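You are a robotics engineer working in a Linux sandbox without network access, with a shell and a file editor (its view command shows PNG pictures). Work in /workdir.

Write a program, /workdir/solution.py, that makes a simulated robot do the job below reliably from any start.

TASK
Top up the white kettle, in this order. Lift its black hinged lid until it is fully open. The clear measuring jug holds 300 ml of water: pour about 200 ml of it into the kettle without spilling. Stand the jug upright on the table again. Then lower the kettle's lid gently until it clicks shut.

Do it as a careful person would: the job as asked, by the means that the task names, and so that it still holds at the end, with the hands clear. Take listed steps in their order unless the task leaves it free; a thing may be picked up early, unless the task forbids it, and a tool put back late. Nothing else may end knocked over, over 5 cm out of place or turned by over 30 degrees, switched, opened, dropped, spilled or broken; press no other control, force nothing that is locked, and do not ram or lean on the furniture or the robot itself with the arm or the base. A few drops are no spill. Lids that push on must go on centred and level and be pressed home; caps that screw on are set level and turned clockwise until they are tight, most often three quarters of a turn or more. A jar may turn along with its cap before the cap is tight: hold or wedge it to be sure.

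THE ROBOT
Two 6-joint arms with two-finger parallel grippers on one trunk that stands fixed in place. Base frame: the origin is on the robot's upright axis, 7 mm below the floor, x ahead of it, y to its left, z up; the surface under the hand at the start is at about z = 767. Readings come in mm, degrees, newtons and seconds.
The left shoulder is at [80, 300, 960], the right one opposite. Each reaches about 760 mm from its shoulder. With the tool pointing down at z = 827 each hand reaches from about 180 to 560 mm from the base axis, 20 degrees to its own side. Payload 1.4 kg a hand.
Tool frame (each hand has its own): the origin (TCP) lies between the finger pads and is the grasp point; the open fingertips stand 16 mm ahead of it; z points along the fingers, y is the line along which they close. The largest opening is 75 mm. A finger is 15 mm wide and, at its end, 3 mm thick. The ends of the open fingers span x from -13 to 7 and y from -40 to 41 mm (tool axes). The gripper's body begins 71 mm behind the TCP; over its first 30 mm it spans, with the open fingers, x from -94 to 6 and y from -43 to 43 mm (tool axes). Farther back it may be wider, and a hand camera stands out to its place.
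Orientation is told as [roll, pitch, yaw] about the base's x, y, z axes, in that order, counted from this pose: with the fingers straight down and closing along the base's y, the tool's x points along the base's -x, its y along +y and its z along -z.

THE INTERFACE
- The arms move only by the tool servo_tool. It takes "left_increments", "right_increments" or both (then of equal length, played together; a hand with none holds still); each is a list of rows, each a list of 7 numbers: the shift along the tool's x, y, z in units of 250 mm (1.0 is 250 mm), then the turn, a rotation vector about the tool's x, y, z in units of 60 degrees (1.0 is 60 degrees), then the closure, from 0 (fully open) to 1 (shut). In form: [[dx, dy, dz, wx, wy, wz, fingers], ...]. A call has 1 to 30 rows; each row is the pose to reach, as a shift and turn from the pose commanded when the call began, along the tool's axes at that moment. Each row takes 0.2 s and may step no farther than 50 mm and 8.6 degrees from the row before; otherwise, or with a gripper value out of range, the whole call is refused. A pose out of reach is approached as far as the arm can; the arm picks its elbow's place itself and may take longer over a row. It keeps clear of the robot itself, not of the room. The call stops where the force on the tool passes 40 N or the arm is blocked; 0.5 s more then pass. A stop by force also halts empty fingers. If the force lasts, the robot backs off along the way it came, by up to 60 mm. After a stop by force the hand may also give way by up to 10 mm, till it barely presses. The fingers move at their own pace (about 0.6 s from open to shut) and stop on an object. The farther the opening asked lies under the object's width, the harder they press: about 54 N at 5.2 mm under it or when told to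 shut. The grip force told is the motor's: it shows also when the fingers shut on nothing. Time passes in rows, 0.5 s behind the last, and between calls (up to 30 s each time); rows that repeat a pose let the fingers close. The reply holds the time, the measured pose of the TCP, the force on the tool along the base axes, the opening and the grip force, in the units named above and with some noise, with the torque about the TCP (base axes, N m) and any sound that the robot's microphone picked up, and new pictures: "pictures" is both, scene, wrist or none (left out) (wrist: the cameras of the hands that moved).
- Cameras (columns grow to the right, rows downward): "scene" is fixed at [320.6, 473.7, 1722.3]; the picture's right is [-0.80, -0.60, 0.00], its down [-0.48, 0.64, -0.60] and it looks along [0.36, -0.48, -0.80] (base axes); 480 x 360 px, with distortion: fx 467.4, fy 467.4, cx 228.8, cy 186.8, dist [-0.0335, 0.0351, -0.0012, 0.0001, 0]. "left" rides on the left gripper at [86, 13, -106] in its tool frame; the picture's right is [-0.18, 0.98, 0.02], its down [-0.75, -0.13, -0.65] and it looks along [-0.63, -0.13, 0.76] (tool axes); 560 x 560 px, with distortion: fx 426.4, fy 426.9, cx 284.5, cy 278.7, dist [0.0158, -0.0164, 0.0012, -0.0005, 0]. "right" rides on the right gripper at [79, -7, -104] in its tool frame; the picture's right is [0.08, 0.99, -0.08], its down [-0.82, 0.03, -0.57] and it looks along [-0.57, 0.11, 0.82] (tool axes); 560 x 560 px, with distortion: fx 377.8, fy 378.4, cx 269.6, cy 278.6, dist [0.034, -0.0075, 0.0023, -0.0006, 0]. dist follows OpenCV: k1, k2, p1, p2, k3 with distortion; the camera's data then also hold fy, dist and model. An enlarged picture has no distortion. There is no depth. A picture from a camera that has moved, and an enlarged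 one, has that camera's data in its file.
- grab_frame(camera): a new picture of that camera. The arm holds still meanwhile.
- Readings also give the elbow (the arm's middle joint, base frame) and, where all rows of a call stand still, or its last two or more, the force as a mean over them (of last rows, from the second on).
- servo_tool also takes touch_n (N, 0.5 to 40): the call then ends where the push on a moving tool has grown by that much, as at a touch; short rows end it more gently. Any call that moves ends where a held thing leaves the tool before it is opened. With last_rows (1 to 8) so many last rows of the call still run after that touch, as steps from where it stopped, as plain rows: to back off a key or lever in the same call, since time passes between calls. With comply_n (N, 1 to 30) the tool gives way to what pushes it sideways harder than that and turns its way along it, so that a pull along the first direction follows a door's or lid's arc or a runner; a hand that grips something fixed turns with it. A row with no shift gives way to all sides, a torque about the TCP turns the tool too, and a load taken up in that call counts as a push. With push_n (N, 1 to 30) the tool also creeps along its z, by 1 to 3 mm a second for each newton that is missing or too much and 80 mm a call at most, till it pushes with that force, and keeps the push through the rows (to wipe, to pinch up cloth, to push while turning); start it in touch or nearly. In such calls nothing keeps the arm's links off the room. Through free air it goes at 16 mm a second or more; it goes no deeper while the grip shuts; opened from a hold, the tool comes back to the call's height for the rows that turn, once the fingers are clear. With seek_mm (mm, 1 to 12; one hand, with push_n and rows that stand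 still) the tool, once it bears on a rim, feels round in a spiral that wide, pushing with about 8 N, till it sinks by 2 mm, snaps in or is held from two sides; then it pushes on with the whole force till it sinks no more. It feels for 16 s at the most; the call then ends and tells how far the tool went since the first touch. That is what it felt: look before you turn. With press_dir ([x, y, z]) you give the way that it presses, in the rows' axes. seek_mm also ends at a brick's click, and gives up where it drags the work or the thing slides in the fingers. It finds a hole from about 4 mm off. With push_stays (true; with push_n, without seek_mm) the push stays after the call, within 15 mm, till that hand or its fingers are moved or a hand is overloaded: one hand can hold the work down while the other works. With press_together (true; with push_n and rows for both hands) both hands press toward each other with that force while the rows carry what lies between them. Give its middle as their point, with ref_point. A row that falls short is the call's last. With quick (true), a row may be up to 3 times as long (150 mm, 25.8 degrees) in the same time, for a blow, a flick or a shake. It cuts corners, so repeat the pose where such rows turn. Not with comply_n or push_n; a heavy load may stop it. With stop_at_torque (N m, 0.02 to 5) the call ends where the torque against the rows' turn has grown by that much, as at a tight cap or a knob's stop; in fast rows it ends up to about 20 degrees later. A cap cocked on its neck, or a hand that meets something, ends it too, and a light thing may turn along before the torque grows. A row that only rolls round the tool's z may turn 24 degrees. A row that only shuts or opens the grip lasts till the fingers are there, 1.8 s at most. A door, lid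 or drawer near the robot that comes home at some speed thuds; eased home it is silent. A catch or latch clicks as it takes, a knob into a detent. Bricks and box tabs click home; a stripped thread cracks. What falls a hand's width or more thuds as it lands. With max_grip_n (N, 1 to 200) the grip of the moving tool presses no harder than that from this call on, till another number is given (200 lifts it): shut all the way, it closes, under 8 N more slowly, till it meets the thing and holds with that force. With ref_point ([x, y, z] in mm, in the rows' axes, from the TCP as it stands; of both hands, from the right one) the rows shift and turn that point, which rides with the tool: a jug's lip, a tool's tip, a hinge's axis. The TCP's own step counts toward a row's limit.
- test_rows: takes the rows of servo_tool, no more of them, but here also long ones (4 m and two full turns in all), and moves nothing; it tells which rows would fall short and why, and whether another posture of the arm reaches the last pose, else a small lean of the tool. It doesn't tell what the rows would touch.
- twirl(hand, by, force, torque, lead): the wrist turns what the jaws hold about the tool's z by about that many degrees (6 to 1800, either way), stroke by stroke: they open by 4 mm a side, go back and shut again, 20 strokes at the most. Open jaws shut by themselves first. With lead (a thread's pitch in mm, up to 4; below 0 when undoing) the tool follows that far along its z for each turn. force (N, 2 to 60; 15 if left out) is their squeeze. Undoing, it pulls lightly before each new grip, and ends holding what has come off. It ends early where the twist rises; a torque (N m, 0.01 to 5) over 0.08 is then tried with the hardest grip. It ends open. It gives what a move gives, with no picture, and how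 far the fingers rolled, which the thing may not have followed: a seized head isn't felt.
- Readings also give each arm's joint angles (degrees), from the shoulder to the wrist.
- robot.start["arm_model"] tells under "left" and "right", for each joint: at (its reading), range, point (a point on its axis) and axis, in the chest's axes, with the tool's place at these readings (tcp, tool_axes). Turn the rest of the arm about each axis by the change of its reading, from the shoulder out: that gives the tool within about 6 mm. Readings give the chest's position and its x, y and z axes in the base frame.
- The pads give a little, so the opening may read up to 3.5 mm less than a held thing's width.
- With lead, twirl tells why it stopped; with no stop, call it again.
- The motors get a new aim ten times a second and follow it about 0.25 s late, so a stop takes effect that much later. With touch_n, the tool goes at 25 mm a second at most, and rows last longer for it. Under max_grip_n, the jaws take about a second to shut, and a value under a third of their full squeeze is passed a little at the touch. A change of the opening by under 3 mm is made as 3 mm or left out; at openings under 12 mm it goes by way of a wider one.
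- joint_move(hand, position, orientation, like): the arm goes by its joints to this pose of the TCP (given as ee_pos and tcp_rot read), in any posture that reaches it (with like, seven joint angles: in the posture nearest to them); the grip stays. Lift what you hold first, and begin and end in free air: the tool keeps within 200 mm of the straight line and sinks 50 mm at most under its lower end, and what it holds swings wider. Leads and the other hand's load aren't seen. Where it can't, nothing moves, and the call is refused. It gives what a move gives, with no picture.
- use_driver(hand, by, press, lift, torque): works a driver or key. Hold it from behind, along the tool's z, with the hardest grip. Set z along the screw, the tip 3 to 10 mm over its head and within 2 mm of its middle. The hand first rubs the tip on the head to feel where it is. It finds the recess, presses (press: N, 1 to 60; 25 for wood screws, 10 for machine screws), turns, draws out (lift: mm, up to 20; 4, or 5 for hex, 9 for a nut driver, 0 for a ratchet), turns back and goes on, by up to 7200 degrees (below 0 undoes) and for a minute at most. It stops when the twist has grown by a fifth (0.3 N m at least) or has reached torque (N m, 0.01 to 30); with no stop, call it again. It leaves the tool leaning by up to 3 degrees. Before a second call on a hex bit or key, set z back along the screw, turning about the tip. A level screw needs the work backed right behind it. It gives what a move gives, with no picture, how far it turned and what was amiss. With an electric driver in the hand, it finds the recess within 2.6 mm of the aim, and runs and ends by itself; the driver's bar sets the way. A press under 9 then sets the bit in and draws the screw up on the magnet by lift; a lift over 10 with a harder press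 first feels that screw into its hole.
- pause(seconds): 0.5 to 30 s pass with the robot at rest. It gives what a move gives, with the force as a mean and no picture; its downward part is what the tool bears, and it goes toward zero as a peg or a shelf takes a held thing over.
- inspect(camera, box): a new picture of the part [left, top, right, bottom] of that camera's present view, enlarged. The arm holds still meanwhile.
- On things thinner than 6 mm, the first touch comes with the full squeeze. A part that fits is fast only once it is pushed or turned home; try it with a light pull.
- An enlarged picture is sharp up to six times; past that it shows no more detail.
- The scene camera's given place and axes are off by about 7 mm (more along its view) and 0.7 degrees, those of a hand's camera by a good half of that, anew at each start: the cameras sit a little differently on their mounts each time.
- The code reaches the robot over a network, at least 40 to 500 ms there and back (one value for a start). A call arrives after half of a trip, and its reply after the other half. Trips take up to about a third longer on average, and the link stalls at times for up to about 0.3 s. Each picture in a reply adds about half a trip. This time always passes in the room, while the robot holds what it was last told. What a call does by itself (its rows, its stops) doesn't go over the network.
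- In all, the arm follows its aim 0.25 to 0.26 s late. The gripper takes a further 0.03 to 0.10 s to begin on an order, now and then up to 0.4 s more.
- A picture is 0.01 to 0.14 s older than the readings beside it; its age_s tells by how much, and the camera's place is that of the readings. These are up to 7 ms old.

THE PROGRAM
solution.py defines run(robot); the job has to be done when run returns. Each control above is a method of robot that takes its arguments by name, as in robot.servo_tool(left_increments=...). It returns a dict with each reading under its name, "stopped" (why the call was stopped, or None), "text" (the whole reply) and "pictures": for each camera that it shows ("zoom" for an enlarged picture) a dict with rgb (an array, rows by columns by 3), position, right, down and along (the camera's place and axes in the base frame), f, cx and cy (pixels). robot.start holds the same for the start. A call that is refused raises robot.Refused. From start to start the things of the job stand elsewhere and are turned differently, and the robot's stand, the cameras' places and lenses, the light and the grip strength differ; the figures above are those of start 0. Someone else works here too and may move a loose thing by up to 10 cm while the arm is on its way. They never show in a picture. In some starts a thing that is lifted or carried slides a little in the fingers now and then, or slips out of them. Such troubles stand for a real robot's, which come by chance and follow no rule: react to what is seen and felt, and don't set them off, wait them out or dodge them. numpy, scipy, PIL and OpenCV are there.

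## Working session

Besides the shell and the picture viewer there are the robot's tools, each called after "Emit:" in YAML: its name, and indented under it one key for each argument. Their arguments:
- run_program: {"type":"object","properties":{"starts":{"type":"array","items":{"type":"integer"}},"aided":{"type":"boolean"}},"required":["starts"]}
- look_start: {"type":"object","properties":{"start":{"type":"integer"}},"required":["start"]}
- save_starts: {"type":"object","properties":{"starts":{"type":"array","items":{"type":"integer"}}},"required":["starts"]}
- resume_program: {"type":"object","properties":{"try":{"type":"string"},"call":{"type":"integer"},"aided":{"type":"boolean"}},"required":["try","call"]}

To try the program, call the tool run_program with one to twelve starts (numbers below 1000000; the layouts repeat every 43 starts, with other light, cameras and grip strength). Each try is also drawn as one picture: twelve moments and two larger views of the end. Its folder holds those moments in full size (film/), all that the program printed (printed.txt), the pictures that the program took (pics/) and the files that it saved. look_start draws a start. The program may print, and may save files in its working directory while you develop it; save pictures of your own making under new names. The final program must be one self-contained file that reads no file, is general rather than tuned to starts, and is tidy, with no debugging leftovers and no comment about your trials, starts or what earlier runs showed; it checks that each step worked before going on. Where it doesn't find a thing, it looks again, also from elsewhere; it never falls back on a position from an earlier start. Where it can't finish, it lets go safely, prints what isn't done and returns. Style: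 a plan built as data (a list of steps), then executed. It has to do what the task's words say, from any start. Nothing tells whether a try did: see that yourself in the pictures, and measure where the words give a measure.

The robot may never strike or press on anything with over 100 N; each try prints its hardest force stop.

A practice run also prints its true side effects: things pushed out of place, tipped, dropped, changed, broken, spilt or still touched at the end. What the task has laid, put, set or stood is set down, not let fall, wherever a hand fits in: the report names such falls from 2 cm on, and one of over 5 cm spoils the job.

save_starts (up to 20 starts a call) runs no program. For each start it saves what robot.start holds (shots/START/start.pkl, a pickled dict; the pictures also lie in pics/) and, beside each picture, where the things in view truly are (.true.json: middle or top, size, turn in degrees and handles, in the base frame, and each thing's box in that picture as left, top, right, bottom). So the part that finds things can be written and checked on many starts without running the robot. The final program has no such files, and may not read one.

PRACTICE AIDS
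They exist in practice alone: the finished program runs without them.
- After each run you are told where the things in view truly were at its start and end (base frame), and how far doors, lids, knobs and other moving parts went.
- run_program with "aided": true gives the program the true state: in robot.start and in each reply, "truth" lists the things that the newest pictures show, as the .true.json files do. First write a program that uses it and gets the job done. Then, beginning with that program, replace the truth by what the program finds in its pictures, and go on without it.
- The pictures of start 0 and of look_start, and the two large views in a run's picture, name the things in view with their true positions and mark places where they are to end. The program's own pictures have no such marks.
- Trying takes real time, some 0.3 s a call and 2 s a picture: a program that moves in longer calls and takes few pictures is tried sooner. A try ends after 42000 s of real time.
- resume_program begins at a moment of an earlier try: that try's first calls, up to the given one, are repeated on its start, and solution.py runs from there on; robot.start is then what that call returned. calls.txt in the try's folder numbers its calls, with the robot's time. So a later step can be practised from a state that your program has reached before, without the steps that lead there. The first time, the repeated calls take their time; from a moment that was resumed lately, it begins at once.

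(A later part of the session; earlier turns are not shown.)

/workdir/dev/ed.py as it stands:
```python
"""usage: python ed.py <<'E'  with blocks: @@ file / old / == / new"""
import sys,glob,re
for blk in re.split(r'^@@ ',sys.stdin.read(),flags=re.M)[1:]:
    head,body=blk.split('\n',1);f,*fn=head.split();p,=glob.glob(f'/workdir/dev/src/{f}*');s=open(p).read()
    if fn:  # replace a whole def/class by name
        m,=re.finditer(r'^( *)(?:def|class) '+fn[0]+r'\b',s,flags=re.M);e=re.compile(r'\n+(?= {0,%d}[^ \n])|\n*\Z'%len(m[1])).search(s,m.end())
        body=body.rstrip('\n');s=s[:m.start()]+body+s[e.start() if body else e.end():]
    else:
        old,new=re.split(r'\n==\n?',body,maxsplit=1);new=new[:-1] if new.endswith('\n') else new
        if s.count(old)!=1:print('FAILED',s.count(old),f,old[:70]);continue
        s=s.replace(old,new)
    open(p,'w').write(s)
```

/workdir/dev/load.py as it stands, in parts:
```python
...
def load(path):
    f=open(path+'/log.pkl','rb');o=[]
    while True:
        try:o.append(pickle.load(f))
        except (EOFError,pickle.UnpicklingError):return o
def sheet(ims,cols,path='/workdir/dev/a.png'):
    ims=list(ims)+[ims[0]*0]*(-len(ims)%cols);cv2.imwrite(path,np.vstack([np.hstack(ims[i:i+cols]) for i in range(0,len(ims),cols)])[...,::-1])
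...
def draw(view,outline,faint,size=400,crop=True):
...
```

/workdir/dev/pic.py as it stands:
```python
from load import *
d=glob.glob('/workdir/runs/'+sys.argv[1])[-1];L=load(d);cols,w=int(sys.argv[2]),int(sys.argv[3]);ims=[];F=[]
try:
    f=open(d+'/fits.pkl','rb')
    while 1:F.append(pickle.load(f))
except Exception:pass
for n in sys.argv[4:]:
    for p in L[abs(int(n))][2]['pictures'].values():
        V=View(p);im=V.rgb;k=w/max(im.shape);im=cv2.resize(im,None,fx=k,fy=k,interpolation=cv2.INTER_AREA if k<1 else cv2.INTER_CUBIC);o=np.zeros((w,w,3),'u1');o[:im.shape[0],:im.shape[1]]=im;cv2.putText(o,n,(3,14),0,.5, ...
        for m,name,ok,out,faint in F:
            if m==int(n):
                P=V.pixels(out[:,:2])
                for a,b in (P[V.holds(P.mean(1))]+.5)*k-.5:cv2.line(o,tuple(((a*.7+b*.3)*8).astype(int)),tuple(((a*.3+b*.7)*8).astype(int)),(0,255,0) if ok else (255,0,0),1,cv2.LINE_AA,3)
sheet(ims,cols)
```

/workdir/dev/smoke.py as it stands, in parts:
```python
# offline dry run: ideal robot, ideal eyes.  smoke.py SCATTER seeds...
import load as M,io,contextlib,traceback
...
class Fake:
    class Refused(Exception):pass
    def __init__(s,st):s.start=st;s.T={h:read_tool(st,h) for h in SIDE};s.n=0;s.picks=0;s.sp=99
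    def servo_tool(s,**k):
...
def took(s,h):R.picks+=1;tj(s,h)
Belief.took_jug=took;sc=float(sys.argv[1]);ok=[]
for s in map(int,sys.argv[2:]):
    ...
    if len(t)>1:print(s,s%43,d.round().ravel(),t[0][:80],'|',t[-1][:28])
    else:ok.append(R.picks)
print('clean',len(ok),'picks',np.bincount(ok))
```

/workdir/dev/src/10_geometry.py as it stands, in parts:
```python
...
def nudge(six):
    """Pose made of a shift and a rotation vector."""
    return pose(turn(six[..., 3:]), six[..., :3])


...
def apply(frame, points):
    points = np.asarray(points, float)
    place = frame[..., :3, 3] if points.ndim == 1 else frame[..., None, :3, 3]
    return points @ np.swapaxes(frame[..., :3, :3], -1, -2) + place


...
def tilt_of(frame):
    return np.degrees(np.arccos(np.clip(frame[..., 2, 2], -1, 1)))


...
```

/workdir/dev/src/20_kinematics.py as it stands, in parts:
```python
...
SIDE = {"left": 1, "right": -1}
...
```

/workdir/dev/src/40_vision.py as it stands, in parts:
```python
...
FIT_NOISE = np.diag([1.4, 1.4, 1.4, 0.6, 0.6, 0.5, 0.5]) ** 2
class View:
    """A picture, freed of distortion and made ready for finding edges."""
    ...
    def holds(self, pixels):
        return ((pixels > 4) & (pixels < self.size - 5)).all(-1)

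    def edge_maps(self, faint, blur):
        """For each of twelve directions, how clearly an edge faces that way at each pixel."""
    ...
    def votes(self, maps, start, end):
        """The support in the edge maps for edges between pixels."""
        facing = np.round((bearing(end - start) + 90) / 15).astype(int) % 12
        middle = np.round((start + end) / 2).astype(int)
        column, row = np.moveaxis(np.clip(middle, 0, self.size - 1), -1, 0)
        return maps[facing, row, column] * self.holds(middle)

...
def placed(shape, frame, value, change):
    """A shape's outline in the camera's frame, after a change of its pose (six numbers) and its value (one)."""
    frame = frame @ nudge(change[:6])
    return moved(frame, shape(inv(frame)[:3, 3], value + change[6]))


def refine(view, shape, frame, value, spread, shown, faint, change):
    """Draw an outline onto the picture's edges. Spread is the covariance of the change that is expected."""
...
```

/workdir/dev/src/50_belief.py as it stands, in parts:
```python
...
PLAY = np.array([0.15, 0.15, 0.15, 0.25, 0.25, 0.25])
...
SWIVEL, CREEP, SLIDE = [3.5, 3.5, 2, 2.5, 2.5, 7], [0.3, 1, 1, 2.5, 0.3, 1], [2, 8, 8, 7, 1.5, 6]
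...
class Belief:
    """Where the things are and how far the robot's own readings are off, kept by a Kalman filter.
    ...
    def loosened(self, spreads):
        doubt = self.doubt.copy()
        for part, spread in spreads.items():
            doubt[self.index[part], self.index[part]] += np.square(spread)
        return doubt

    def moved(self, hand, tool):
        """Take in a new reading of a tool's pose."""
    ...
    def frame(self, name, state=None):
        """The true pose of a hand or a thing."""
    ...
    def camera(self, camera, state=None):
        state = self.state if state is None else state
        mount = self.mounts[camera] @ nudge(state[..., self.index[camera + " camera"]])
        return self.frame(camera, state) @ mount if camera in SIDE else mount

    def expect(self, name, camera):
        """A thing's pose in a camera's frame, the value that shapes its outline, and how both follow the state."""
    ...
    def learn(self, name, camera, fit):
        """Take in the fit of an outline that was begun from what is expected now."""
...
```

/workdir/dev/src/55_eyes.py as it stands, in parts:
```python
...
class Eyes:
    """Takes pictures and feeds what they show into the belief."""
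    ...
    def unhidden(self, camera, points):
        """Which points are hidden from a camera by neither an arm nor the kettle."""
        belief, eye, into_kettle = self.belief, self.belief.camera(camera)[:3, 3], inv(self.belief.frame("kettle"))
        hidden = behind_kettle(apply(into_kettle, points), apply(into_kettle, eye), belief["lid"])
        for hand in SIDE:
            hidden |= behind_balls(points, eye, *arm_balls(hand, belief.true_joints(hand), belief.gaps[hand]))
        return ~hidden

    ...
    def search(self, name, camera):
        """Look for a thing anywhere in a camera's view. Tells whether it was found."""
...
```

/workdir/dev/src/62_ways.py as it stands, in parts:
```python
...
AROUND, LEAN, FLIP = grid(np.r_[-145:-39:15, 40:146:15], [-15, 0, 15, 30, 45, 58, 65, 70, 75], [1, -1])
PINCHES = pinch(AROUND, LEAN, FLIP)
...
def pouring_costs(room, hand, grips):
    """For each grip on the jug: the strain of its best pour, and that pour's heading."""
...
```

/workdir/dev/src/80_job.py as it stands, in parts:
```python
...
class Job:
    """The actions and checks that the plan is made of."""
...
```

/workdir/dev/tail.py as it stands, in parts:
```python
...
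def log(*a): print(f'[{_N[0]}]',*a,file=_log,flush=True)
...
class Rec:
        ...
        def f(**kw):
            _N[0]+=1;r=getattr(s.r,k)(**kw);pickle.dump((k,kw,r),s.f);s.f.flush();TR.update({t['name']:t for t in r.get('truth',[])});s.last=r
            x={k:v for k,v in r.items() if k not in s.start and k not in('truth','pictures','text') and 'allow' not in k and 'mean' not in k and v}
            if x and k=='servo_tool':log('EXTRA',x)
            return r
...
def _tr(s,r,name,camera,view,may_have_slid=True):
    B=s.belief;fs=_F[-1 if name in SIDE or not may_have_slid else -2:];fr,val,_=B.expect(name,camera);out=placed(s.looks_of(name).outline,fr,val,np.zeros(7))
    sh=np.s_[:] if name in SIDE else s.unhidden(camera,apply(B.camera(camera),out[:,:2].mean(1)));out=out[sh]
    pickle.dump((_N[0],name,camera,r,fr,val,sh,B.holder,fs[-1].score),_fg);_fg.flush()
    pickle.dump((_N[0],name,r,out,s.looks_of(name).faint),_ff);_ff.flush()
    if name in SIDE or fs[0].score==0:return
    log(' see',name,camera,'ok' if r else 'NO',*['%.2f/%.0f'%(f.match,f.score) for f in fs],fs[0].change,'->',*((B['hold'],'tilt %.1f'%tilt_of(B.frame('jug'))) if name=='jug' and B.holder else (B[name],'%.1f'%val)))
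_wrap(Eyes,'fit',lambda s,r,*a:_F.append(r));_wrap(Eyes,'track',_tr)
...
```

```bash
cd /workdir/dev && awk '/>> lift_lid/,/<< lift_lid/' ../runs/036_start259918/log.txt | cut -c1-150 | grep -v 'see kettle scene'
```

```text
[10] >> lift_lid
[10] WAY the lid 0.7 left [35, -1, 45]
[11] l t29 [ 420.  240. 1106.] miss [ 0.3  2.  -0.7] [ 0.1 -0.1  0.4 -0.3  0.5 -0.1] gap 74.9 lid -0.0
[13]  see kettle left ok 0.60/158 0.60/159 [-6.   0.8  3.3  1.1 -0.6  1.8  0.7] -> [539.9 191.9 253.9] -2.0
[14] l t37 [ 395.  212. 1100.] miss [ 0.1 -0.  -1. ] [-0.   0.1  0.1 -0.   0.  -0.2] gap 74.9 lid -0.0
[16]  see kettle left ok 0.60/159 0.60/160 [-2.8 -2.7 -1.9 -0.4 -0.5 -0.3  1.2] -> [540.3 194.3 253.7] -1.6
[17] l t40 [ 392.  303. 1057.] miss [-1.5 -0.2 -2.3] [-0.   0.1  0.3  0.2  0.3 -0.1] gap 74.9 lid -0.0
[19]  see kettle left ok 0.53/137 0.53/138 [-2.8 -4.8 -4.4 -1.   0.2 -0.3  0.7] -> [538.1 194.8 253.5] -1.5
[20] l t44 [ 544.  244. 1015.] miss [ 0.7 -0.4  0.5] [-0.1 -0.2  0.2 -0.5  0.3 -0.1] gap 74.9 lid -0.0
[22]  see kettle left ok 0.26/38 0.28/42 [-0.8 -1.5  1.5 -0.1  1.1 -0.5  0.3] -> [538.2 195.  253.4] -1.4
[23] l t47 [540. 230. 997.] miss [-0.2 -0.2 -3.7] [-0.   0.4  0.   0.1  0.1 -0.1] gap 74.9 lid -0.0
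[24] l t48 [540. 230. 997.] miss [-0.6 -1.3 -2.6] [-0.1  0.2  0.4 -0.3 -0.4 -0.1] gap 74.9 lid -0.0
[25] l t54 [541. 233. 985.] miss [2.7 5.  9. ] [ 0.5 -0.8 -0.5 -0.7 -0.1 -0. ] gap 74.5 lid 0.3
[26] l t56 [ 536.  216. 1022.] miss [  5.4   8.3 -26.8] [ 0.4  1.7  0.9 -0.7  3.7  1. ] gap 75.1 lid 0.1
[27] l t63 [540. 230. 997.] miss [ 0.5 -1.4  1.7] [-0.  -0.3  0.5 -0.9 -0.7 -0.3] gap 74.9 lid -0.0
[27] !! lift_lid Setback("the lid's catch didn't give")
[27] << lift_lid cpu5 k [537. 193. 756.] -106.0  m [ 553. -176.  756.] 179.0  lid -0.0 tab 758.9
[38] >> lift_lid
[38] WAY the lid 0.7 left [35, -1, 45]
[39] l t84 [ 414.  244. 1104.] miss [ 0.8 -0.7 -1.6] [ 0.1  0.1  0.2 -0.2 -0.4  0. ] gap 74.9 lid -0.0
[41]  see kettle left ok 0.62/163 0.62/164 [-0.9 -0.5 -0.4  0.2 -0.4  0.3  0.2] -> [536.2 193.2 254.3] -1.1
[42] l t91 [ 392.  213. 1099.] miss [ 0.  -0.1 -1. ] [ 0.  -0.2  0.5 -0.4 -0.1 -0.2] gap 74.9 lid -0.0
[44]  see kettle left ok 0.62/166 0.62/167 [-0.3  0.6 -0.5 -0.1 -0.4 -0.3  0.7] -> [536.4 193.6 254.2] -1.0
[45] l t94 [ 388.  302. 1056.] miss [-1.6 -0.1 -2.5] [ 0.   0.1  0.5  0.1  0.2 -0.3] gap 74.9 lid -0.0
[47]  see kettle left ok 0.54/142 0.54/142 [-1.4 -1.6 -1.6 -0.5  0.1 -0.2  0.4] -> [536.1 193.9 254.1] -1.0
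[48] l t98 [ 542.  243. 1014.] miss [-0.1 -0.4 -0.2] [-0.1 -0.4  0.7 -0.6  0.3 -0.2] gap 74.9 lid -0.0
[50]  see kettle left ok 0.27/40 0.28/42 [-1.4 -0.9  1.  -0.1  1.  -0.5 -0.1] -> [536.2 194.  254.1] -1.0
[51] l t101 [538. 229. 996.] miss [ 0.  -0.6 -3.9] [-0.1  0.5  0.   0.   0.  -0. ] gap 74.9 lid -0.0
[52] l t102 [538. 229. 996.] miss [ 0.  -1.4 -3.1] [-0.1  0.2  0.5 -0.6 -0.2 -0.5] gap 74.9 lid -0.0
[53] l t107 [538. 232. 984.] miss [2.5 4.8 8.9] [ 0.6 -0.8 -0.3 -1.2 -0.4 -0.3] gap 74.5 lid 0.6
[54] l t110 [ 533.  215. 1021.] miss [  5.2   9.  -27.2] [ 0.5  1.7  1.1 -0.6  3.8  0.9] gap 75.1 lid 0.1
[55] l t117 [538. 229. 996.] miss [ 0.7 -0.3  0.5] [ 0.1 -0.1  0.4 -0.8 -0.4 -0.1] gap 74.9 lid -0.0
[55] !! lift_lid Setback("the lid's catch didn't give")
[55] << lift_lid cpu4 k [535. 190. 756.] -105.0  m [ 553. -176.  756.] 179.0  lid -0.0 tab 757.8
[66] >> lift_lid
[66] WAY the lid 0.7 left [35, -1, 45]
[67] l t142 [ 387.  300. 1056.] miss [ 0.9  0.3 -1. ] [ 0.1  0.3 -0.  -0.1 -0.2 -0.1] gap 74.9 lid -0.0
[69]  see kettle left ok 0.55/145 0.55/145 [-1.3 -1.  -1.2 -0.5  0.1 -0.1  0.4] -> [534.7 191.5 254.7] -1.0
[70] l t146 [ 540.  241. 1014.] miss [ 0.8 -0.8 -0.6] [-0.2 -0.3  0.5 -0.8  0.3 -0.1] gap 74.9 lid -0.0
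[72]  see kettle left ok 0.30/43 0.30/44 [ 1.6 -3.1 -0.1 -1.8 -0.1 -0.7  0.9] -> [535.2 192.1 254.5] -0.7
[73] l t149 [536. 227. 996.] miss [-0.1 -0.4 -4.7] [-0.1  0.4  0.3 -0.2  0.  -0. ] gap 74.9 lid -0.0
[74] l t150 [536. 227. 996.] miss [-0.3 -2.5 -3.3] [-0.1  0.1  0.9 -1.1 -0.6 -0.5] gap 74.9 lid -0.0
[75] l t155 [537. 230. 984.] miss [ 1.1  0.3 10.6] [ 0.1 -0.7  0.1 -2.4 -1.6 -1.1] gap 74.5 lid 5.7
[76] l t158 [ 532.  213. 1022.] miss [ 1.4  0.1 -2.7] [ 0.   0.6  0.  -0.7 -0.5 -0.3] gap 74.9 lid 20.3
[77] l t162 [ 510.  133. 1073.] miss [ 4.5  7.5 -1.9] [ 0.8 -0.1  0.5 -0.8  0.6  0.2] gap 60.7 lid 82.0
[78] l t165 [ 531.  198. 1086.] miss [ 0.6  0.7 -0.2] [ 0.1 -0.3  0.7 -0.7  0.  -0.2] gap 60.7 lid 82.0
[78] << lift_lid cpu2 k [535. 190. 756.] -105.0  m [ 553. -176.  756.] 179.0  lid 82.0 tab 758.0
```

```bash
cd /workdir/dev && python pic.py 036_start729328 3 420 45 49 50 148 149 144; cat > t19.py <<'E'
from load import *
import re
rows=[]
for d in sorted(sum([glob.glob('/workdir/runs/'+g) for g in sys.argv[1:]],[])):
    try:T=open(d+'/log.txt').read().split('\n')
    except:continue
    I=[i for i,l in enumerate(T) if 'WAY the jug' in l and '[[(' in l]+[len(T)]
    for a,b in zip(I,I[1:]):
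        p=eval(re.search(r'\[\[(\(.*?\))',T[a])[1]);H=[];g=None;end=''
        for l in T[a:b]:
            if 'see jug' in l and 'tilt' in l and ' ok ' in l:H.append(np.array(l[l.index('-> [')+4:l.index('] tilt')].split(),float))
            m=re.search(r'gap ([\d.]+)',l)
            if m and .5<float(m[1])<16 and g is None:g=float(m[1])
            if '!!' in l:end=l[l.index('!!')+3:][:12]+('SLIP' if 'left the tool' in l else l[-25:]);break
            if '<< stand_jug' in l:end='pour';break
        H=np.array(H)
        rows.append((abs(p[0]),p[1],np.sign(p[0])*p[2],d[14:],g,*((H[min(1,len(H)-1),3:],(H[:,3:]-H[min(1,len(H)-1),3:])[abs(H[:,3]-H[min(1,len(H)-1),3]).argmax()]) if len(H) else ('','')),end))
for r in sorted(rows,key=lambda r:r[:4]):print(*r)
E
python t19.py '02[89]_*' '03[02-6]_*'
```

```text
40 30 -1 032_start12 4.1 [0.  0.6 3.6] [-0.9 -0.9  0.7] pour
40 30 -1 032_start19 4.2 [-0.3  0.7  6.1] [-0.6 -0.1 -0.1] pour
40 30 -1 033_start37 4.4 [ 0.3  1.4 -0.9] [ 0.4 -0.2  0.6] pour
40 45 -1 028_start13 6.5 [-0.8 -0.6  6.8] [-2.9 -1.3  1.8] pour
40 45 -1 028_start6 7.0 [ 1.   0.3 -6.7] [-0.7  0.1 -0.1] pour
40 45 -1 029_start9 6.5 [-0.2  0.1 -3.2] [ 2.2 -0.8  0. ] pour
40 45 -1 030_start18 6.3 [ 0.7 -0.   5.3] [0.3 0.1 0.1] pour
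40 45 -1 032_start8 6.2 [ 0.7  0.  -3.8] [ 5.  -0.5 -0.8] pour
40 45 -1 034_start70 6.0 [-2.6  0.1  4.5] [2.9 0.4 0.6] pour
40 45 -1 036_start259918 7.0 [ 0.  -0.4  3.2] [0.8 0.3 0.6] pour
40 45 1 033_start37 6.7 [-1.4  0.3  4.4] [0.2 0.4 0.5] 
40 58 -1 029_start15 7.8 [ 0.5 -0.6 -7.6] [-0.2 -0.4  0.3] pour
40 58 -1 032_start16 8.1 [ 0.2  0.7 -2.3] [ 3.  -0.6 -0.2] pour
40 58 1 030_start17 10.3 [-0.3  0.4  3.8] [-1.4  2.7 -1.7] pour
40 58 1 030_start21 7.8 [-0.9  1.7  8.7] [0.3 0.6 0.2] pour
40 58 1 033_start26 7.8 [-1.1  0.1  5.1] [-3.6  0.6  3. ] pour
40 58 1 033_start28 8.8 [-1.   0.   5.1] [-0.6  0.6 -0.8] pour
40 58 1 033_start30 6.2 [ 2.9 -0.2  1.2] [ 0.7 -0.1  0. ] pour
40 58 1 034_start63 8.0 [ 1.7  0.1 -5.1] [ 0.9  0.2 -1.1] pour
40 58 1 034_start74 None   take_jug SetSLIP
40 58 1 034_start85 6.4 [ 3.   1.3 -0.9] [-5.6  0.   1. ] pour
40 58 1 036_start520589 6.5 [  1.9   1.  -11.6] [-0.2  0.1  0.2] aim_jug Setbches the kettle's mouth")
40 58 1 036_start729328 9.5 [-0.6 -0.4  3.8] [0.3 0.  0. ] aim_jug Setboesn't show in the hand")
40 58 1 036_start729328 8.1 [-0.9 -1.3  5. ] [ 0.  -0.1 -0.1] aim_jug Setboesn't show in the hand")
40 58 1 036_start729328 8.7 [-1.3 -0.6  2. ] [ 0.1 -0.1 -0.2] aim_jug Setboesn't show in the hand")
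40 58 1 036_start729328 8.7 [-0.3 -0.4  1.8] [0.  0.  0.2] aim_jug Setboesn't show in the hand")
40 65 -1 028_start38 8.9 [-1.4 -0.5  4.8] [-0.2 -0.1  0.1] 
40 70 1 030_start21 7.0 [-4.6 -0.8 10.2] [ 0.2 -0.6  0.5] 
55 15 1 033_start30 3.8 [ 0.   1.3 -1.2] [ 0.8 -0.1 -0.3] 
55 30 -1 030_start14 None   take_jug SetSLIP
55 30 -1 030_start50 5.3 [ 0.6  0.2 -1.1] [ 3.6 -3.1 -4.5] pour
55 30 -1 034_start83 4.5 [ 0.7  0.5 -0.3] [-0.5  0.4 -0.1] pour
55 45 -1 028_start0 6.7 [ 1.  -1.2  5.7] [-0.4 -0.4  0. ] pour
55 45 -1 029_start24 7.7 [ 0.6  0.1 -3.8] [ 0.2 -0.2 -0.2] pour
55 45 -1 033_start35 7.7 [-0.4  0.2  1.4] [-0.4 -0.1  0.2] pour
55 45 -1 034_start75 7.0 [-1.2  0.9  5.9] [0.3 0.3 0.9] pour
70 15 1 030_start17 4.6 [ 0.4 -0.3 -0.9] [ 0.2  0.  -0.1] 
70 30 -1 030_start14 4.8 [-0.5  0.8  2.1] [1.8 6.7 4.7] pour
70 30 -1 030_start14 4.8 [-0.8  0.7  4.4] [-0.9 -0.5  1.3] pour
70 45 1 036_start729328 6.7 [-0.2 -0.1  0.8] [-0.2  0.   0.3] 
85 15 -1 028_start1 4.9 [-0.4 -0.1  1.1] [-0.8  3.2 -1.5] pour
85 15 1 033_start26 5.1 [-0.4  0.1 -0.6] [-0.2  0.2 -0.1] 
85 30 -1 029_start34 4.1 [-1.8 -0.3  2.1] [0.4 0.2 0.7] pour
85 30 -1 033_start41 4.3 [-0.8  1.6  2.2] [0.1 0.  0.4] 
85 30 -1 033_start41 4.7 [0.3 1.  0.9] [1.3 0.2 0.3] pour
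85 30 1 033_start35 5.2 [ 0.2  0.4 -2.1] [-0.2 -0.1 -0.2] 
85 70 -1 030_start50 5.7 [-0.2  0.3 -0.9] [-0.3  0.2  0.1] 
100 30 -1 032_start8 4.2 [ 0.3  0.7 -2. ] [ 0.1  0.  -0.1] 
100 30 -1 034_start65 4.9 [-0.2  0.9 -3.1] [-0.4  0.  -0.2] 
100 30 1 029_start24 4.8 [-0.1  0.1 -5. ] [-0.2  0.2  1.4] 
100 30 1 030_start18 4.0 [ 0.9 -0.1  2.1] [-0.1 -0.1  0. ] 
100 45 1 036_start729328 7.3 [ 0.2 -0.6  2.4] [-2.2 -0.3  0.3] 
115 30 -1 030_start50 4.9 [-0.2  0.6 -2.9] [-0.1  0.  -0.1] 
115 30 -1 033_start39 5.1 [-0.4 -0.1 -3.4] [0.2 0.1 0. ] 
115 45 -1 030_start29 5.9 [ 1.1 -2.5  2.3] [-0.3  0.  -0.3] 
115 45 1 028_start38 5.5 [-1.   0.1 -5.5] [-0.2  0.3 -0.5] pour
115 58 1 032_start23 6.8 [0.4 0.6 7.2] [-0.5 -0.1 -0.9] pour
115 58 1 034_start74 7.0 [-1.1 -0.4  8. ] [-2.7 -0.3  1.6] pour
115 58 1 036_start520589 6.8 [-0.4 -0.8  4.9] [-5.7 -0.9  7. ] pour
115 65 -1 029_start7 6.9 [ 1.4 -1.2 -2.8] [ 0.2 -0.3  0.5] bring_jug SeSLIP
115 70 -1 029_start7 6.7 [ 1.4 -1.2 -4.1] [ 0.3 -0.2  0.3] bring_jug SeSLIP
115 70 -1 030_start50 None   bring_jug SeSLIP
130 15 -1 030_start14 4.4 [ 0.1  0.5 -0.7] [-0.1  0.   0. ] 
130 15 1 032_start12 4.2 [ 0.1  0.6 -2.3] [0.1 0.1 1.1] 
130 30 1 034_start63 4.6 [ 0.2 -0.6 -0.9] [0.1 0.3 0.7] 
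130 30 1 034_start68 4.4 [-0.5  0.4 -2.1] [ 0.5 -0.1  0.3] pour
130 30 1 036_start259918 4.3 [-0.1  0.5 -2.8] [0.2 0.  1.1] 
130 45 1 028_start1 5.5 [ 0.  -0.6  4. ] [-0.3  0.1 -1.5] 
130 45 1 028_start11 6.3 [-1.5 -0.  -3.2] [-1.2  0.9 -1.5] pour
130 45 1 028_start6 5.1 [ 0.1 -1.  -3.8] [-0.3 -0.1  3.1] 
130 45 1 030_start29 5.9 [-2.1 -0.7 -1.6] [-6.8  7.6 -8.4] pour
130 45 1 033_start36 6.1 [-1.   0.9  2.9] [-0.8  0.5 -0.9] pour
130 45 1 034_start65 6.1 [-0.5  0.7  2.4] [-2.2  0.8  0.1] pour
130 58 1 033_start39 5.5 [ 1.8 -0.1 -5.1] [ 1.1 -0.8 -3.5] pour
130 58 1 034_start76 8.3 [0.2 0.8 2.2] [-7.8 -2.   7.5] pour
130 65 1 028_start13 8.4 [-0.5  1.2  2.1] [ 0.2  0.  -0.4] 
130 65 1 029_start9 5.0 [1.1 0.9 4.1] [ 0.1  0.4 -0.2] 
145 65 1 028_start0 3.0 [0.2 0.5 5.3] [-0.3  0.8 -1.7] 
145 70 -1 030_start21 5.1 [-0.8 -1.5 -1.9] [-0.2  0.2  0.8] 
```

View /workdir/dev/a.png

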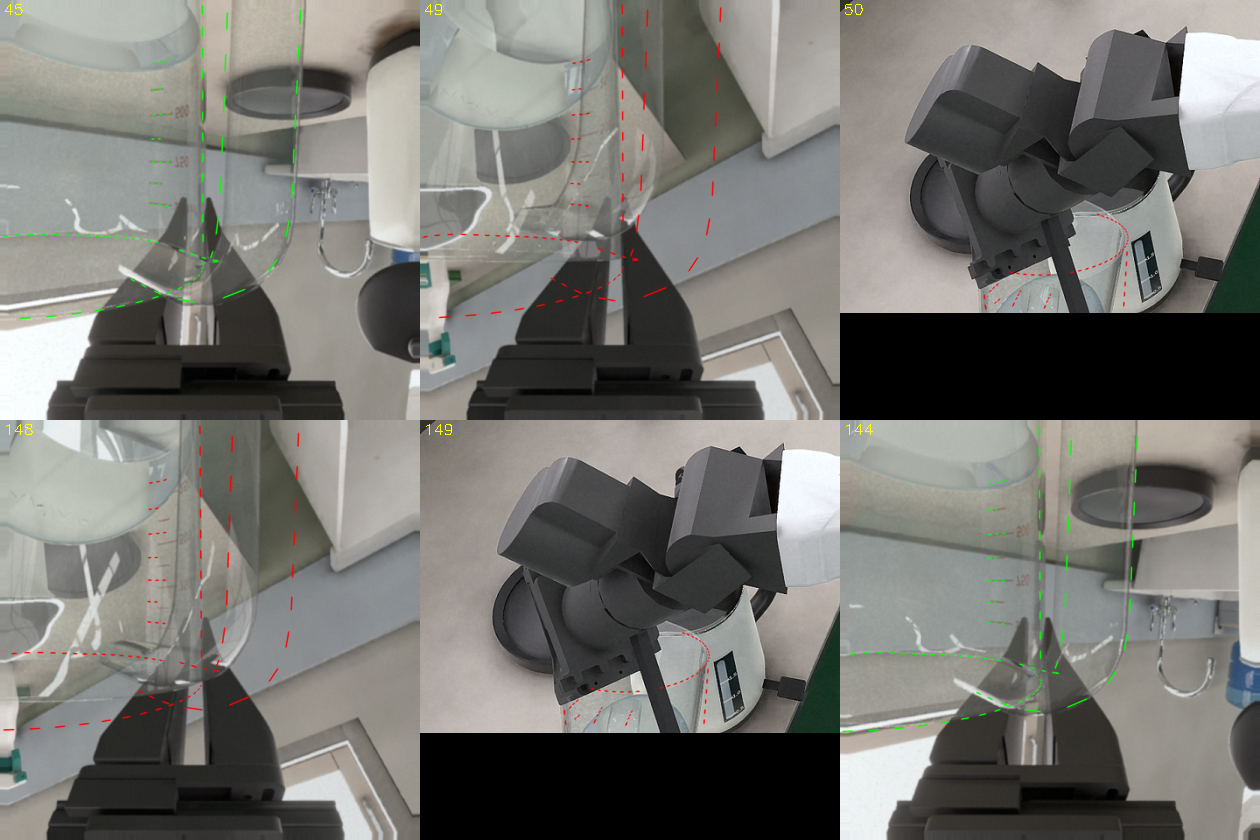

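Emit:
run_program:
  starts: [677150]
  aided: true

```text
start 677150: the program ran to its end; ended at 274 s after 140 calls; force stops 0; side effects: none; picture: runs/037_start677150/film.png
truly, at the start (base frame, mm): kettle lid middle [435.0, 202.0, 951.0], turned to -0.0 degrees (shut 0.0, open 82.0); measuring jug middle [636.0, -74.0, 825.0], turned -6.0 degrees; kettle middle [457.0, 185.0, 850.0], turned -38.0 degrees; kettle switch middle [417.0, 94.0, 774.0], turned to -0.0 degrees (shut 0.0, open 14.0); microfibre cloth middle [586.0, -410.0, 755.0], its own corners [[417.0, -244.0, 756.0], [422.0, -567.0, 757.0], [745.0, -569.0, 755.0], [740.0, -246.0, 755.0]], 100% lying open; kettle base middle [778.0, 387.0, 764.0], turned -103.0 degrees; spray bottle trigger middle [819.0, 24.0, 994.0], turned to -0.0 degrees (shut 0.0, open 20.0)
truly, at the end (base frame, mm): kettle lid middle [435.0, 201.0, 951.0], turned to -0.0 degrees (shut 0.0, open 82.0); measuring jug middle [611.0, -57.0, 825.0], turned 43.0 degrees; kettle middle [457.0, 184.0, 850.0], turned -38.0 degrees; tea table top top [686.0, -447.0, 752.0], turned 1.0 degrees
truly, parts that move: kettle lid turns from 0 (shut) to 82 (open) degrees: -0 at the start, -0 to 82 on the way, -0 at the end; kettle switch turns from 0 (shut) to 14 (open) degrees: -0 at the start, -0 to -0 on the way, 0 at the end; spray bottle trigger turns from 0 (shut) to 20 (open) degrees: -0 at the start, -0 to -0 on the way, -0 at the end
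Done: poured 187 of 284 ml.
```

```bash
cd /workdir/dev && grep WAY ../runs/037_start677150/log.txt; python t19.py '037_*'; sed -n 40,125p ../runs/035_start677150/calls.txt | awk '{printf "%s:%s%s ", $1,$2,substr($4,1,1)}'; echo; ls ../runs/035_start677150/pics | grep png | tr '\n' ' ' | cut -c1-1500
```

```text
[10] WAY the kettle 0.1 None []
[10] WAY the lid 0.1 left [15, -1, 45]
[32] WAY the jug 4.2 right [[(-115, 45, 1)], array([580., -72.,  53.])]
[61] WAY the jug 1.8 right [[(55, 45, -1)]]
[73] WAY the kettle's mouth 2.7 right [-10]
[91] WAY the table 0.0 right [array([587., -73.,  41.])]
[106] WAY the lid 0.1 left [10, -1, 45]
[122] WAY the knob 0.0 left [0, 70]
55 45 -1 037_start677150 7.2 [-3.1  3.1 10.7] [ 2.8 -1.3 -0.7] pour
115 45 -1 037_start677150 6.0 [ 2.   1.5 -0.2] [0.9 0.3 0.7] 
40:89.9s 41:90.0i 42:90.4g 43:94.1s 44:94.2i 45:94.6g 46:98.0s 47:99.4s 48:102.4s 49:102.4g 50:103.0i 51:108.6s 52:108.6g 53:109.1i 54:111.4s 55:112.7s 56:115.1s 57:117.1s 58:118.5s 59:119.8s 60:122.0s 61:125.2s 62:125.3i 63:125.9g 64:131.3s 65:136.0s 66:136.1i 67:136.6g 68:142.4s 69:146.3s 70:146.4i 71:146.8g 72:150.3s 73:150.4i 74:150.8g 75:154.0s 76:155.4s 77:158.4s 78:159.7s 79:161.3s 80:163.5s 81:168.5s 82:168.5g 83:168.9i 84:172.7g 85:173.2i 86:180.2s 87:180.2g 88:180.3i 89:184.2s 90:184.2i 91:184.7g 92:188.2s 93:188.3i 94:188.8g 95:192.1s 96:193.7s 97:196.8s 98:196.9g 99:197.4i 100:202.5s 101:203.9s 102:205.4s 103:207.6s 104:212.3s 105:212.4g 106:212.7i 107:215.2g 108:215.6i 109:221.9s 110:221.9g 111:222.0i 112:228.1s 113:228.2g 114:232.9s 115:233.0i 116:233.3g 117:236.6s 118:236.7i 119:237.0g 120:240.1s 121:241.4s 122:242.8s 123:244.2s 124:247.0s 125:247.0g 
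000_left.png 000_right.png 000_scene.png 009_scene.png 010_zoom.png 011_scene.png 012_zoom.png 015_zoom.png 016_left.png 019_zoom.png 020_left.png 022_zoom.png 023_left.png 026_zoom.png 027_left.png 038_left.png 039_zoom.png 042_scene.png 045_zoom.png 046_right.png 049_zoom.png 050_right.png 052_zoom.png 053_right.png 056_zoom.png 057_right.png 062_right.png 063_zoom.png 066_right.png 067_zoom.png 078_zoom.png 079_right.png 083_zoom.png 084_left.png 088_zoom.png 089_left.png 092_zoom.png 093_left.png 103_scene.png 104_zoom.png 105_scene.png 106_zoom.png 108_left.png 109_zoom.png 112_zoom.png 113_left.png 115_zoom.png 116_left.png 121_left.png 122_zoom.png 129_scene.png 130_zoom.png 131_scene.png 132_zoom.png 134_left.png 135_zoom.png 138_scene.png 140_zoom.png 141_right.png 143_zoom.png 144_right.png 151_right.png 152_zoom.png 154_right.png 155_zoom.png 166_zoom.png 167_right.png 171_zoom.png 172_left.png 175_zoom.png 176_left.png 182_left.png 183_zoom.png 187_left.png 188_zoom.png 189_zoom.png 190_left.png 192_left.png 193_left.png 194_zoom.png 197_left.png 198_zoom.png 202_scene.png 205_left.png 206_zoom.png 218_left.png 219_zoom.png 222_zoom.png 223_left.png 225_zoom.png 226_left.png 235_left.png 236_zoom.png 238_zoom.png 239_left.png 241_zoom.png 242_left.png 253_left.png 254_zoom.png 
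```

```bash
cd /workdir/runs/035_start677150 && python - <<'E'
import cv2,numpy as np
ims=[]
for n in '092_zoom 093_left 115_zoom 121_left 122_zoom 132_zoom'.split():
    im=cv2.imread(f'pics/{n}.png');k=420/max(im.shape);im=cv2.resize(im,None,fx=k,fy=k,interpolation=cv2.INTER_AREA);o=np.zeros((420,420,3),'u1');o[:im.shape[0],:im.shape[1]]=im;cv2.putText(o,n,(3,14),0,.5,(0,255,255));ims.append(o)
cv2.imwrite('/workdir/dev/a.png',np.vstack([np.hstack(ims[:3]),np.hstack(ims[3:])]))
E
```

```text
(no output)
```

View /workdir/dev/a.png

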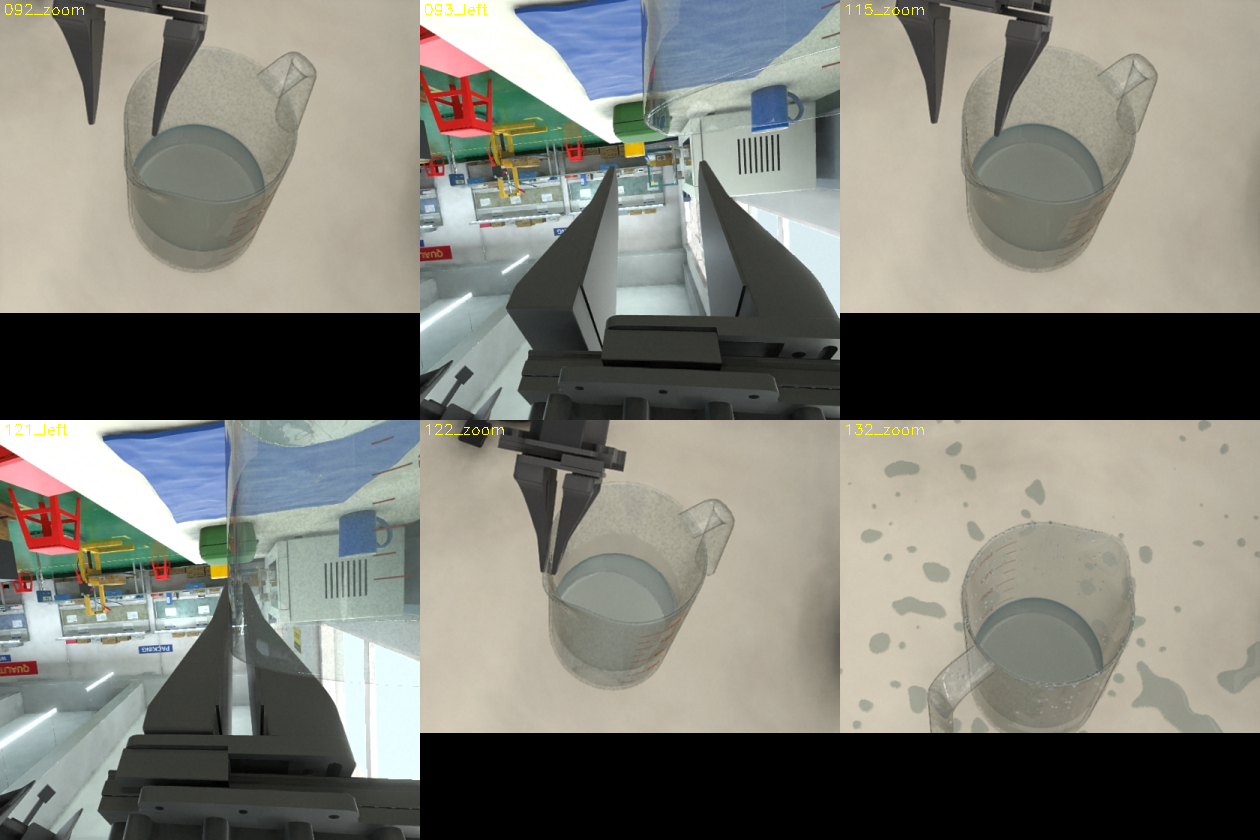

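```bash
cd /workdir/dev && python - <<'E'
s=open('smoke.py').read()
s=s.replace("Belief.took_jug=took;","""lj=Job.lift_jug
def lift(s,g):
    i=abs(M.PINCHES-g).sum((1,2)).argmin();R.p.append('%s%d/%d'%(s.arm.hand[0],M.AROUND[i],M.LEAN[i]));lj(s,g)
Job.lift_jug=lift;import os;V=[]
exec(os.environ.get('X',''),vars(M))
Belief.took_jug=took;""").replace("s.picks=0;","s.picks=0;s.p=[];").replace("    else:ok.append(R.picks)\n","    else:ok.append(R.picks)\n    V.append('%d:%s'%(s,','.join(R.p)))\nprint(*V)\n")
open('smoke.py','w').write(s)
E
(python smoke.py 0 $(seq 0 21) > s1.txt & python smoke.py 0 $(seq 22 42) > s2.txt; wait); cat s1.txt s2.txt
```

```text
0:r-130/65,l-130/45,l40/45 1:r-55/45,l-40/58 2:l-115/58 3:r130/30,l40/30 4:l-40/58 5:l-40/58 6:r130/45,l-40/45 7:r115/70,l-85/30 8:r85/30,r-85/30 9:r-130/65,r-40/58 10:r-130/15,r-40/30 11:r130/45 12:r-100/15,l40/30 13:r130/70,l-40/58 14:r-130/15,l70/30 15:r-55/45 16:r-40/45 17:r55/15,l40/58 18:r-100/30,r-40/58 19:r40/30 20:r130/30,l40/45 21:r70/70,l40/45
clean 22 picks [ 0  7 14  1]
22:r-100/30,r-130/45 23:r-130/30 24:r55/45,r-40/58 25:r130/30 26:r70/15,l-40/58 27:r40/45 28:l-40/58 29:r-115/45,l130/45 30:r-40/15,l-40/45 31:l40/58 32:r55/45 33:l-130/58 34:l85/30 35:r85/30,r55/45 36:r-130/45 37:r-55/45,l-40/45 38:r40/70,l130/45 39:r-115/30,l130/45 40:r55/30 41:r130/30,l-70/30 42:l40/58
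clean 21 picks [ 0 11 10]
```

```bash
cd /workdir/dev && python ed.py <<'E'
@@ 62
FIT_TO_POUR = (abs(AROUND) < 135) & (LEAN < 60)
==
POURING_COSTS = np.where((abs(AROUND) < 135) & (LEAN < 60), 4 * (LEAN > 50), np.inf)  # a shallow pinch lets it swing
@@ 62
    return {hand: np.where(FIT_TO_POUR, pouring_costs(room, hand, PINCHES)[0], np.inf) for hand in SIDE}
==
    return {hand: pouring_costs(room, hand, PINCHES)[0] + POURING_COSTS for hand in SIDE}
@@ 62
PINCH_COSTS = ((LEAN - 22) / 38) ** 4 + (abs(AROUND) > 135)
==
PINCH_COSTS = ((LEAN - 22) / 30) ** 4 + (abs(AROUND) > 135)
E
sed -i 's/4 \* (LEAN > 50)/3 * (abs(LEAN - 22) > 30)/' src/62_ways.py
(python smoke.py 0 $(seq 0 21) > s1.txt & python smoke.py 0 $(seq 22 42) > s2.txt; wait); cat s1.txt s2.txt
```

```text
0:r-130/65,l-130/45,l40/45 1:r-130/45,l85/15 2:r70/15,r40/45 3:r130/30,l40/30 4:r40/30,l40/30 5:l-40/45 6:r100/30,l-85/30 7:r100/65,l-115/30,l-55/30 8:r85/30,r-85/30 9:r-130/65,l-40/45 10:r-130/15,r-40/30 11:r130/45 12:r-100/15,l40/30 13:r145/65,l40/45 14:r-130/15,l70/30 15:r-55/45 16:r-40/45 17:r55/15,l-70/30 18:r-55/15,l-85/30 19:r40/30 20:r130/30,l40/45 21:r70/70,l40/45
clean 22 picks [ 0  5 15  2]
22:r-100/15,r-130/45 23:r-130/30 24:r100/30,l-55/45 25:r130/30 26:r130/30,l55/30 27:r40/45 28:l130/45 29:r-115/45,l40/30 30:r-40/15,l-40/45 31:l-115/45 32:r55/45 33:r-115/15,l-130/45 34:l85/30 35:r85/30,r55/45 36:r-130/45 37:r-55/45,l-40/30 38:r145/65,l130/45 39:r-115/30,l130/45 40:r55/30 41:r130/30,l-70/30 42:r40/30,l-40/30
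clean 21 picks [ 0  9 12]
```

```bash
cd /workdir/dev && cat > t20.py <<'E'
from load import *
import load as M
def scattered(view, outline, frame, spread, faint, N=1500):
    random, changes = np.random.default_rng(0), np.zeros((1, 7))
    local = apply(inv(frame), outline[:, :2].reshape(-1, 3))
    for blur, width in ((6, 1.3), (4, 0.4), (3,0.2),(2, 0.1)):
        changes = random.choice(changes, N) + width * random.multivariate_normal(np.zeros(7), spread, N)
        pixels = view.pixels(apply(frame @ nudge(changes[:, :6]), local))
        score = view.votes(view.edge_maps(faint, blur), pixels[:, ::2], pixels[:, 1::2]).sum(1)
        changes = changes[np.argsort(-score)[:60]]
    return changes
d='/workdir/runs/036_start729328';L=load(d);ims=[]
for s,n in ((46,49),(108,111),(145,148),(204,207)):
    st=pickle.load(open(d+f'/state{s}.pkl','rb'));B=Belief(st[4]);vars(B).update(st[1]);E=Eyes.__new__(Eyes);E.belief=B
    V=View(L[n][2]['pictures']['left']);B.moved('left',V.frame@inv(B.mounts['left']));B.gaps['left']=L[n-1][2]['left_finger_gap']
    B.doubt=B.loosened({'hold':CREEP,'left play':PLAY});B.doubt=B.loosened({'hold':SLIDE})
    fr,val,sl=B.expect('jug','left');S=sl@B.doubt@sl.T+FIT_NOISE;o=placed(glass_outline,fr,val,np.zeros(7));sh=E.unhidden('left',apply(B.camera('left'),o[:,:2].mean(1)));o=o[sh];o=o[V.holds(V.pixels(o[:,0]))]
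    t=time.time();C=scattered(V,o,fr,S,.012);t1=time.time()-t
    F=[refine(V,glass_outline,fr,val,S,sh,.012,c) for c in C[[0,5,20,50]]];f=max(F,key=lambda f:f.score)
    B.learn('jug','left',f);print(n,len(o),['%.2f/%.0f'%(f.match,f.score) for f in F],B['hold'],tilt_of(B.frame('jug')).round(1),'%.2fs'%t1)
    ims.append(draw(V,placed(glass_outline,fr,val,f.change)[sh],.012,480,False))
sheet(ims,2)
E
python t20.py
```

```text
49 83 ['0.16/12', '0.18/14', '0.17/13', '0.16/11'] [  4.2  -9.8   3.3 -15.2  -0.9   9.6] 25.2 0.34s
111 85 ['0.21/16', '0.21/16', '0.20/15', '0.21/17'] [  2.1   0.7   1.9 -14.3   0.   11.6] 24.9 0.29s
148 85 ['0.18/15', '0.17/15', '0.13/10', '0.27/22'] [ 0.7 -1.1 -0.2 -6.7 -1.   7.9] 31.4 0.29s
207 86 ['0.32/27', '0.30/25', '0.30/25', '0.30/25'] [ 1.6 -0.1 -1.3 -5.1 -0.3  5.3] 31.5 0.32s
```

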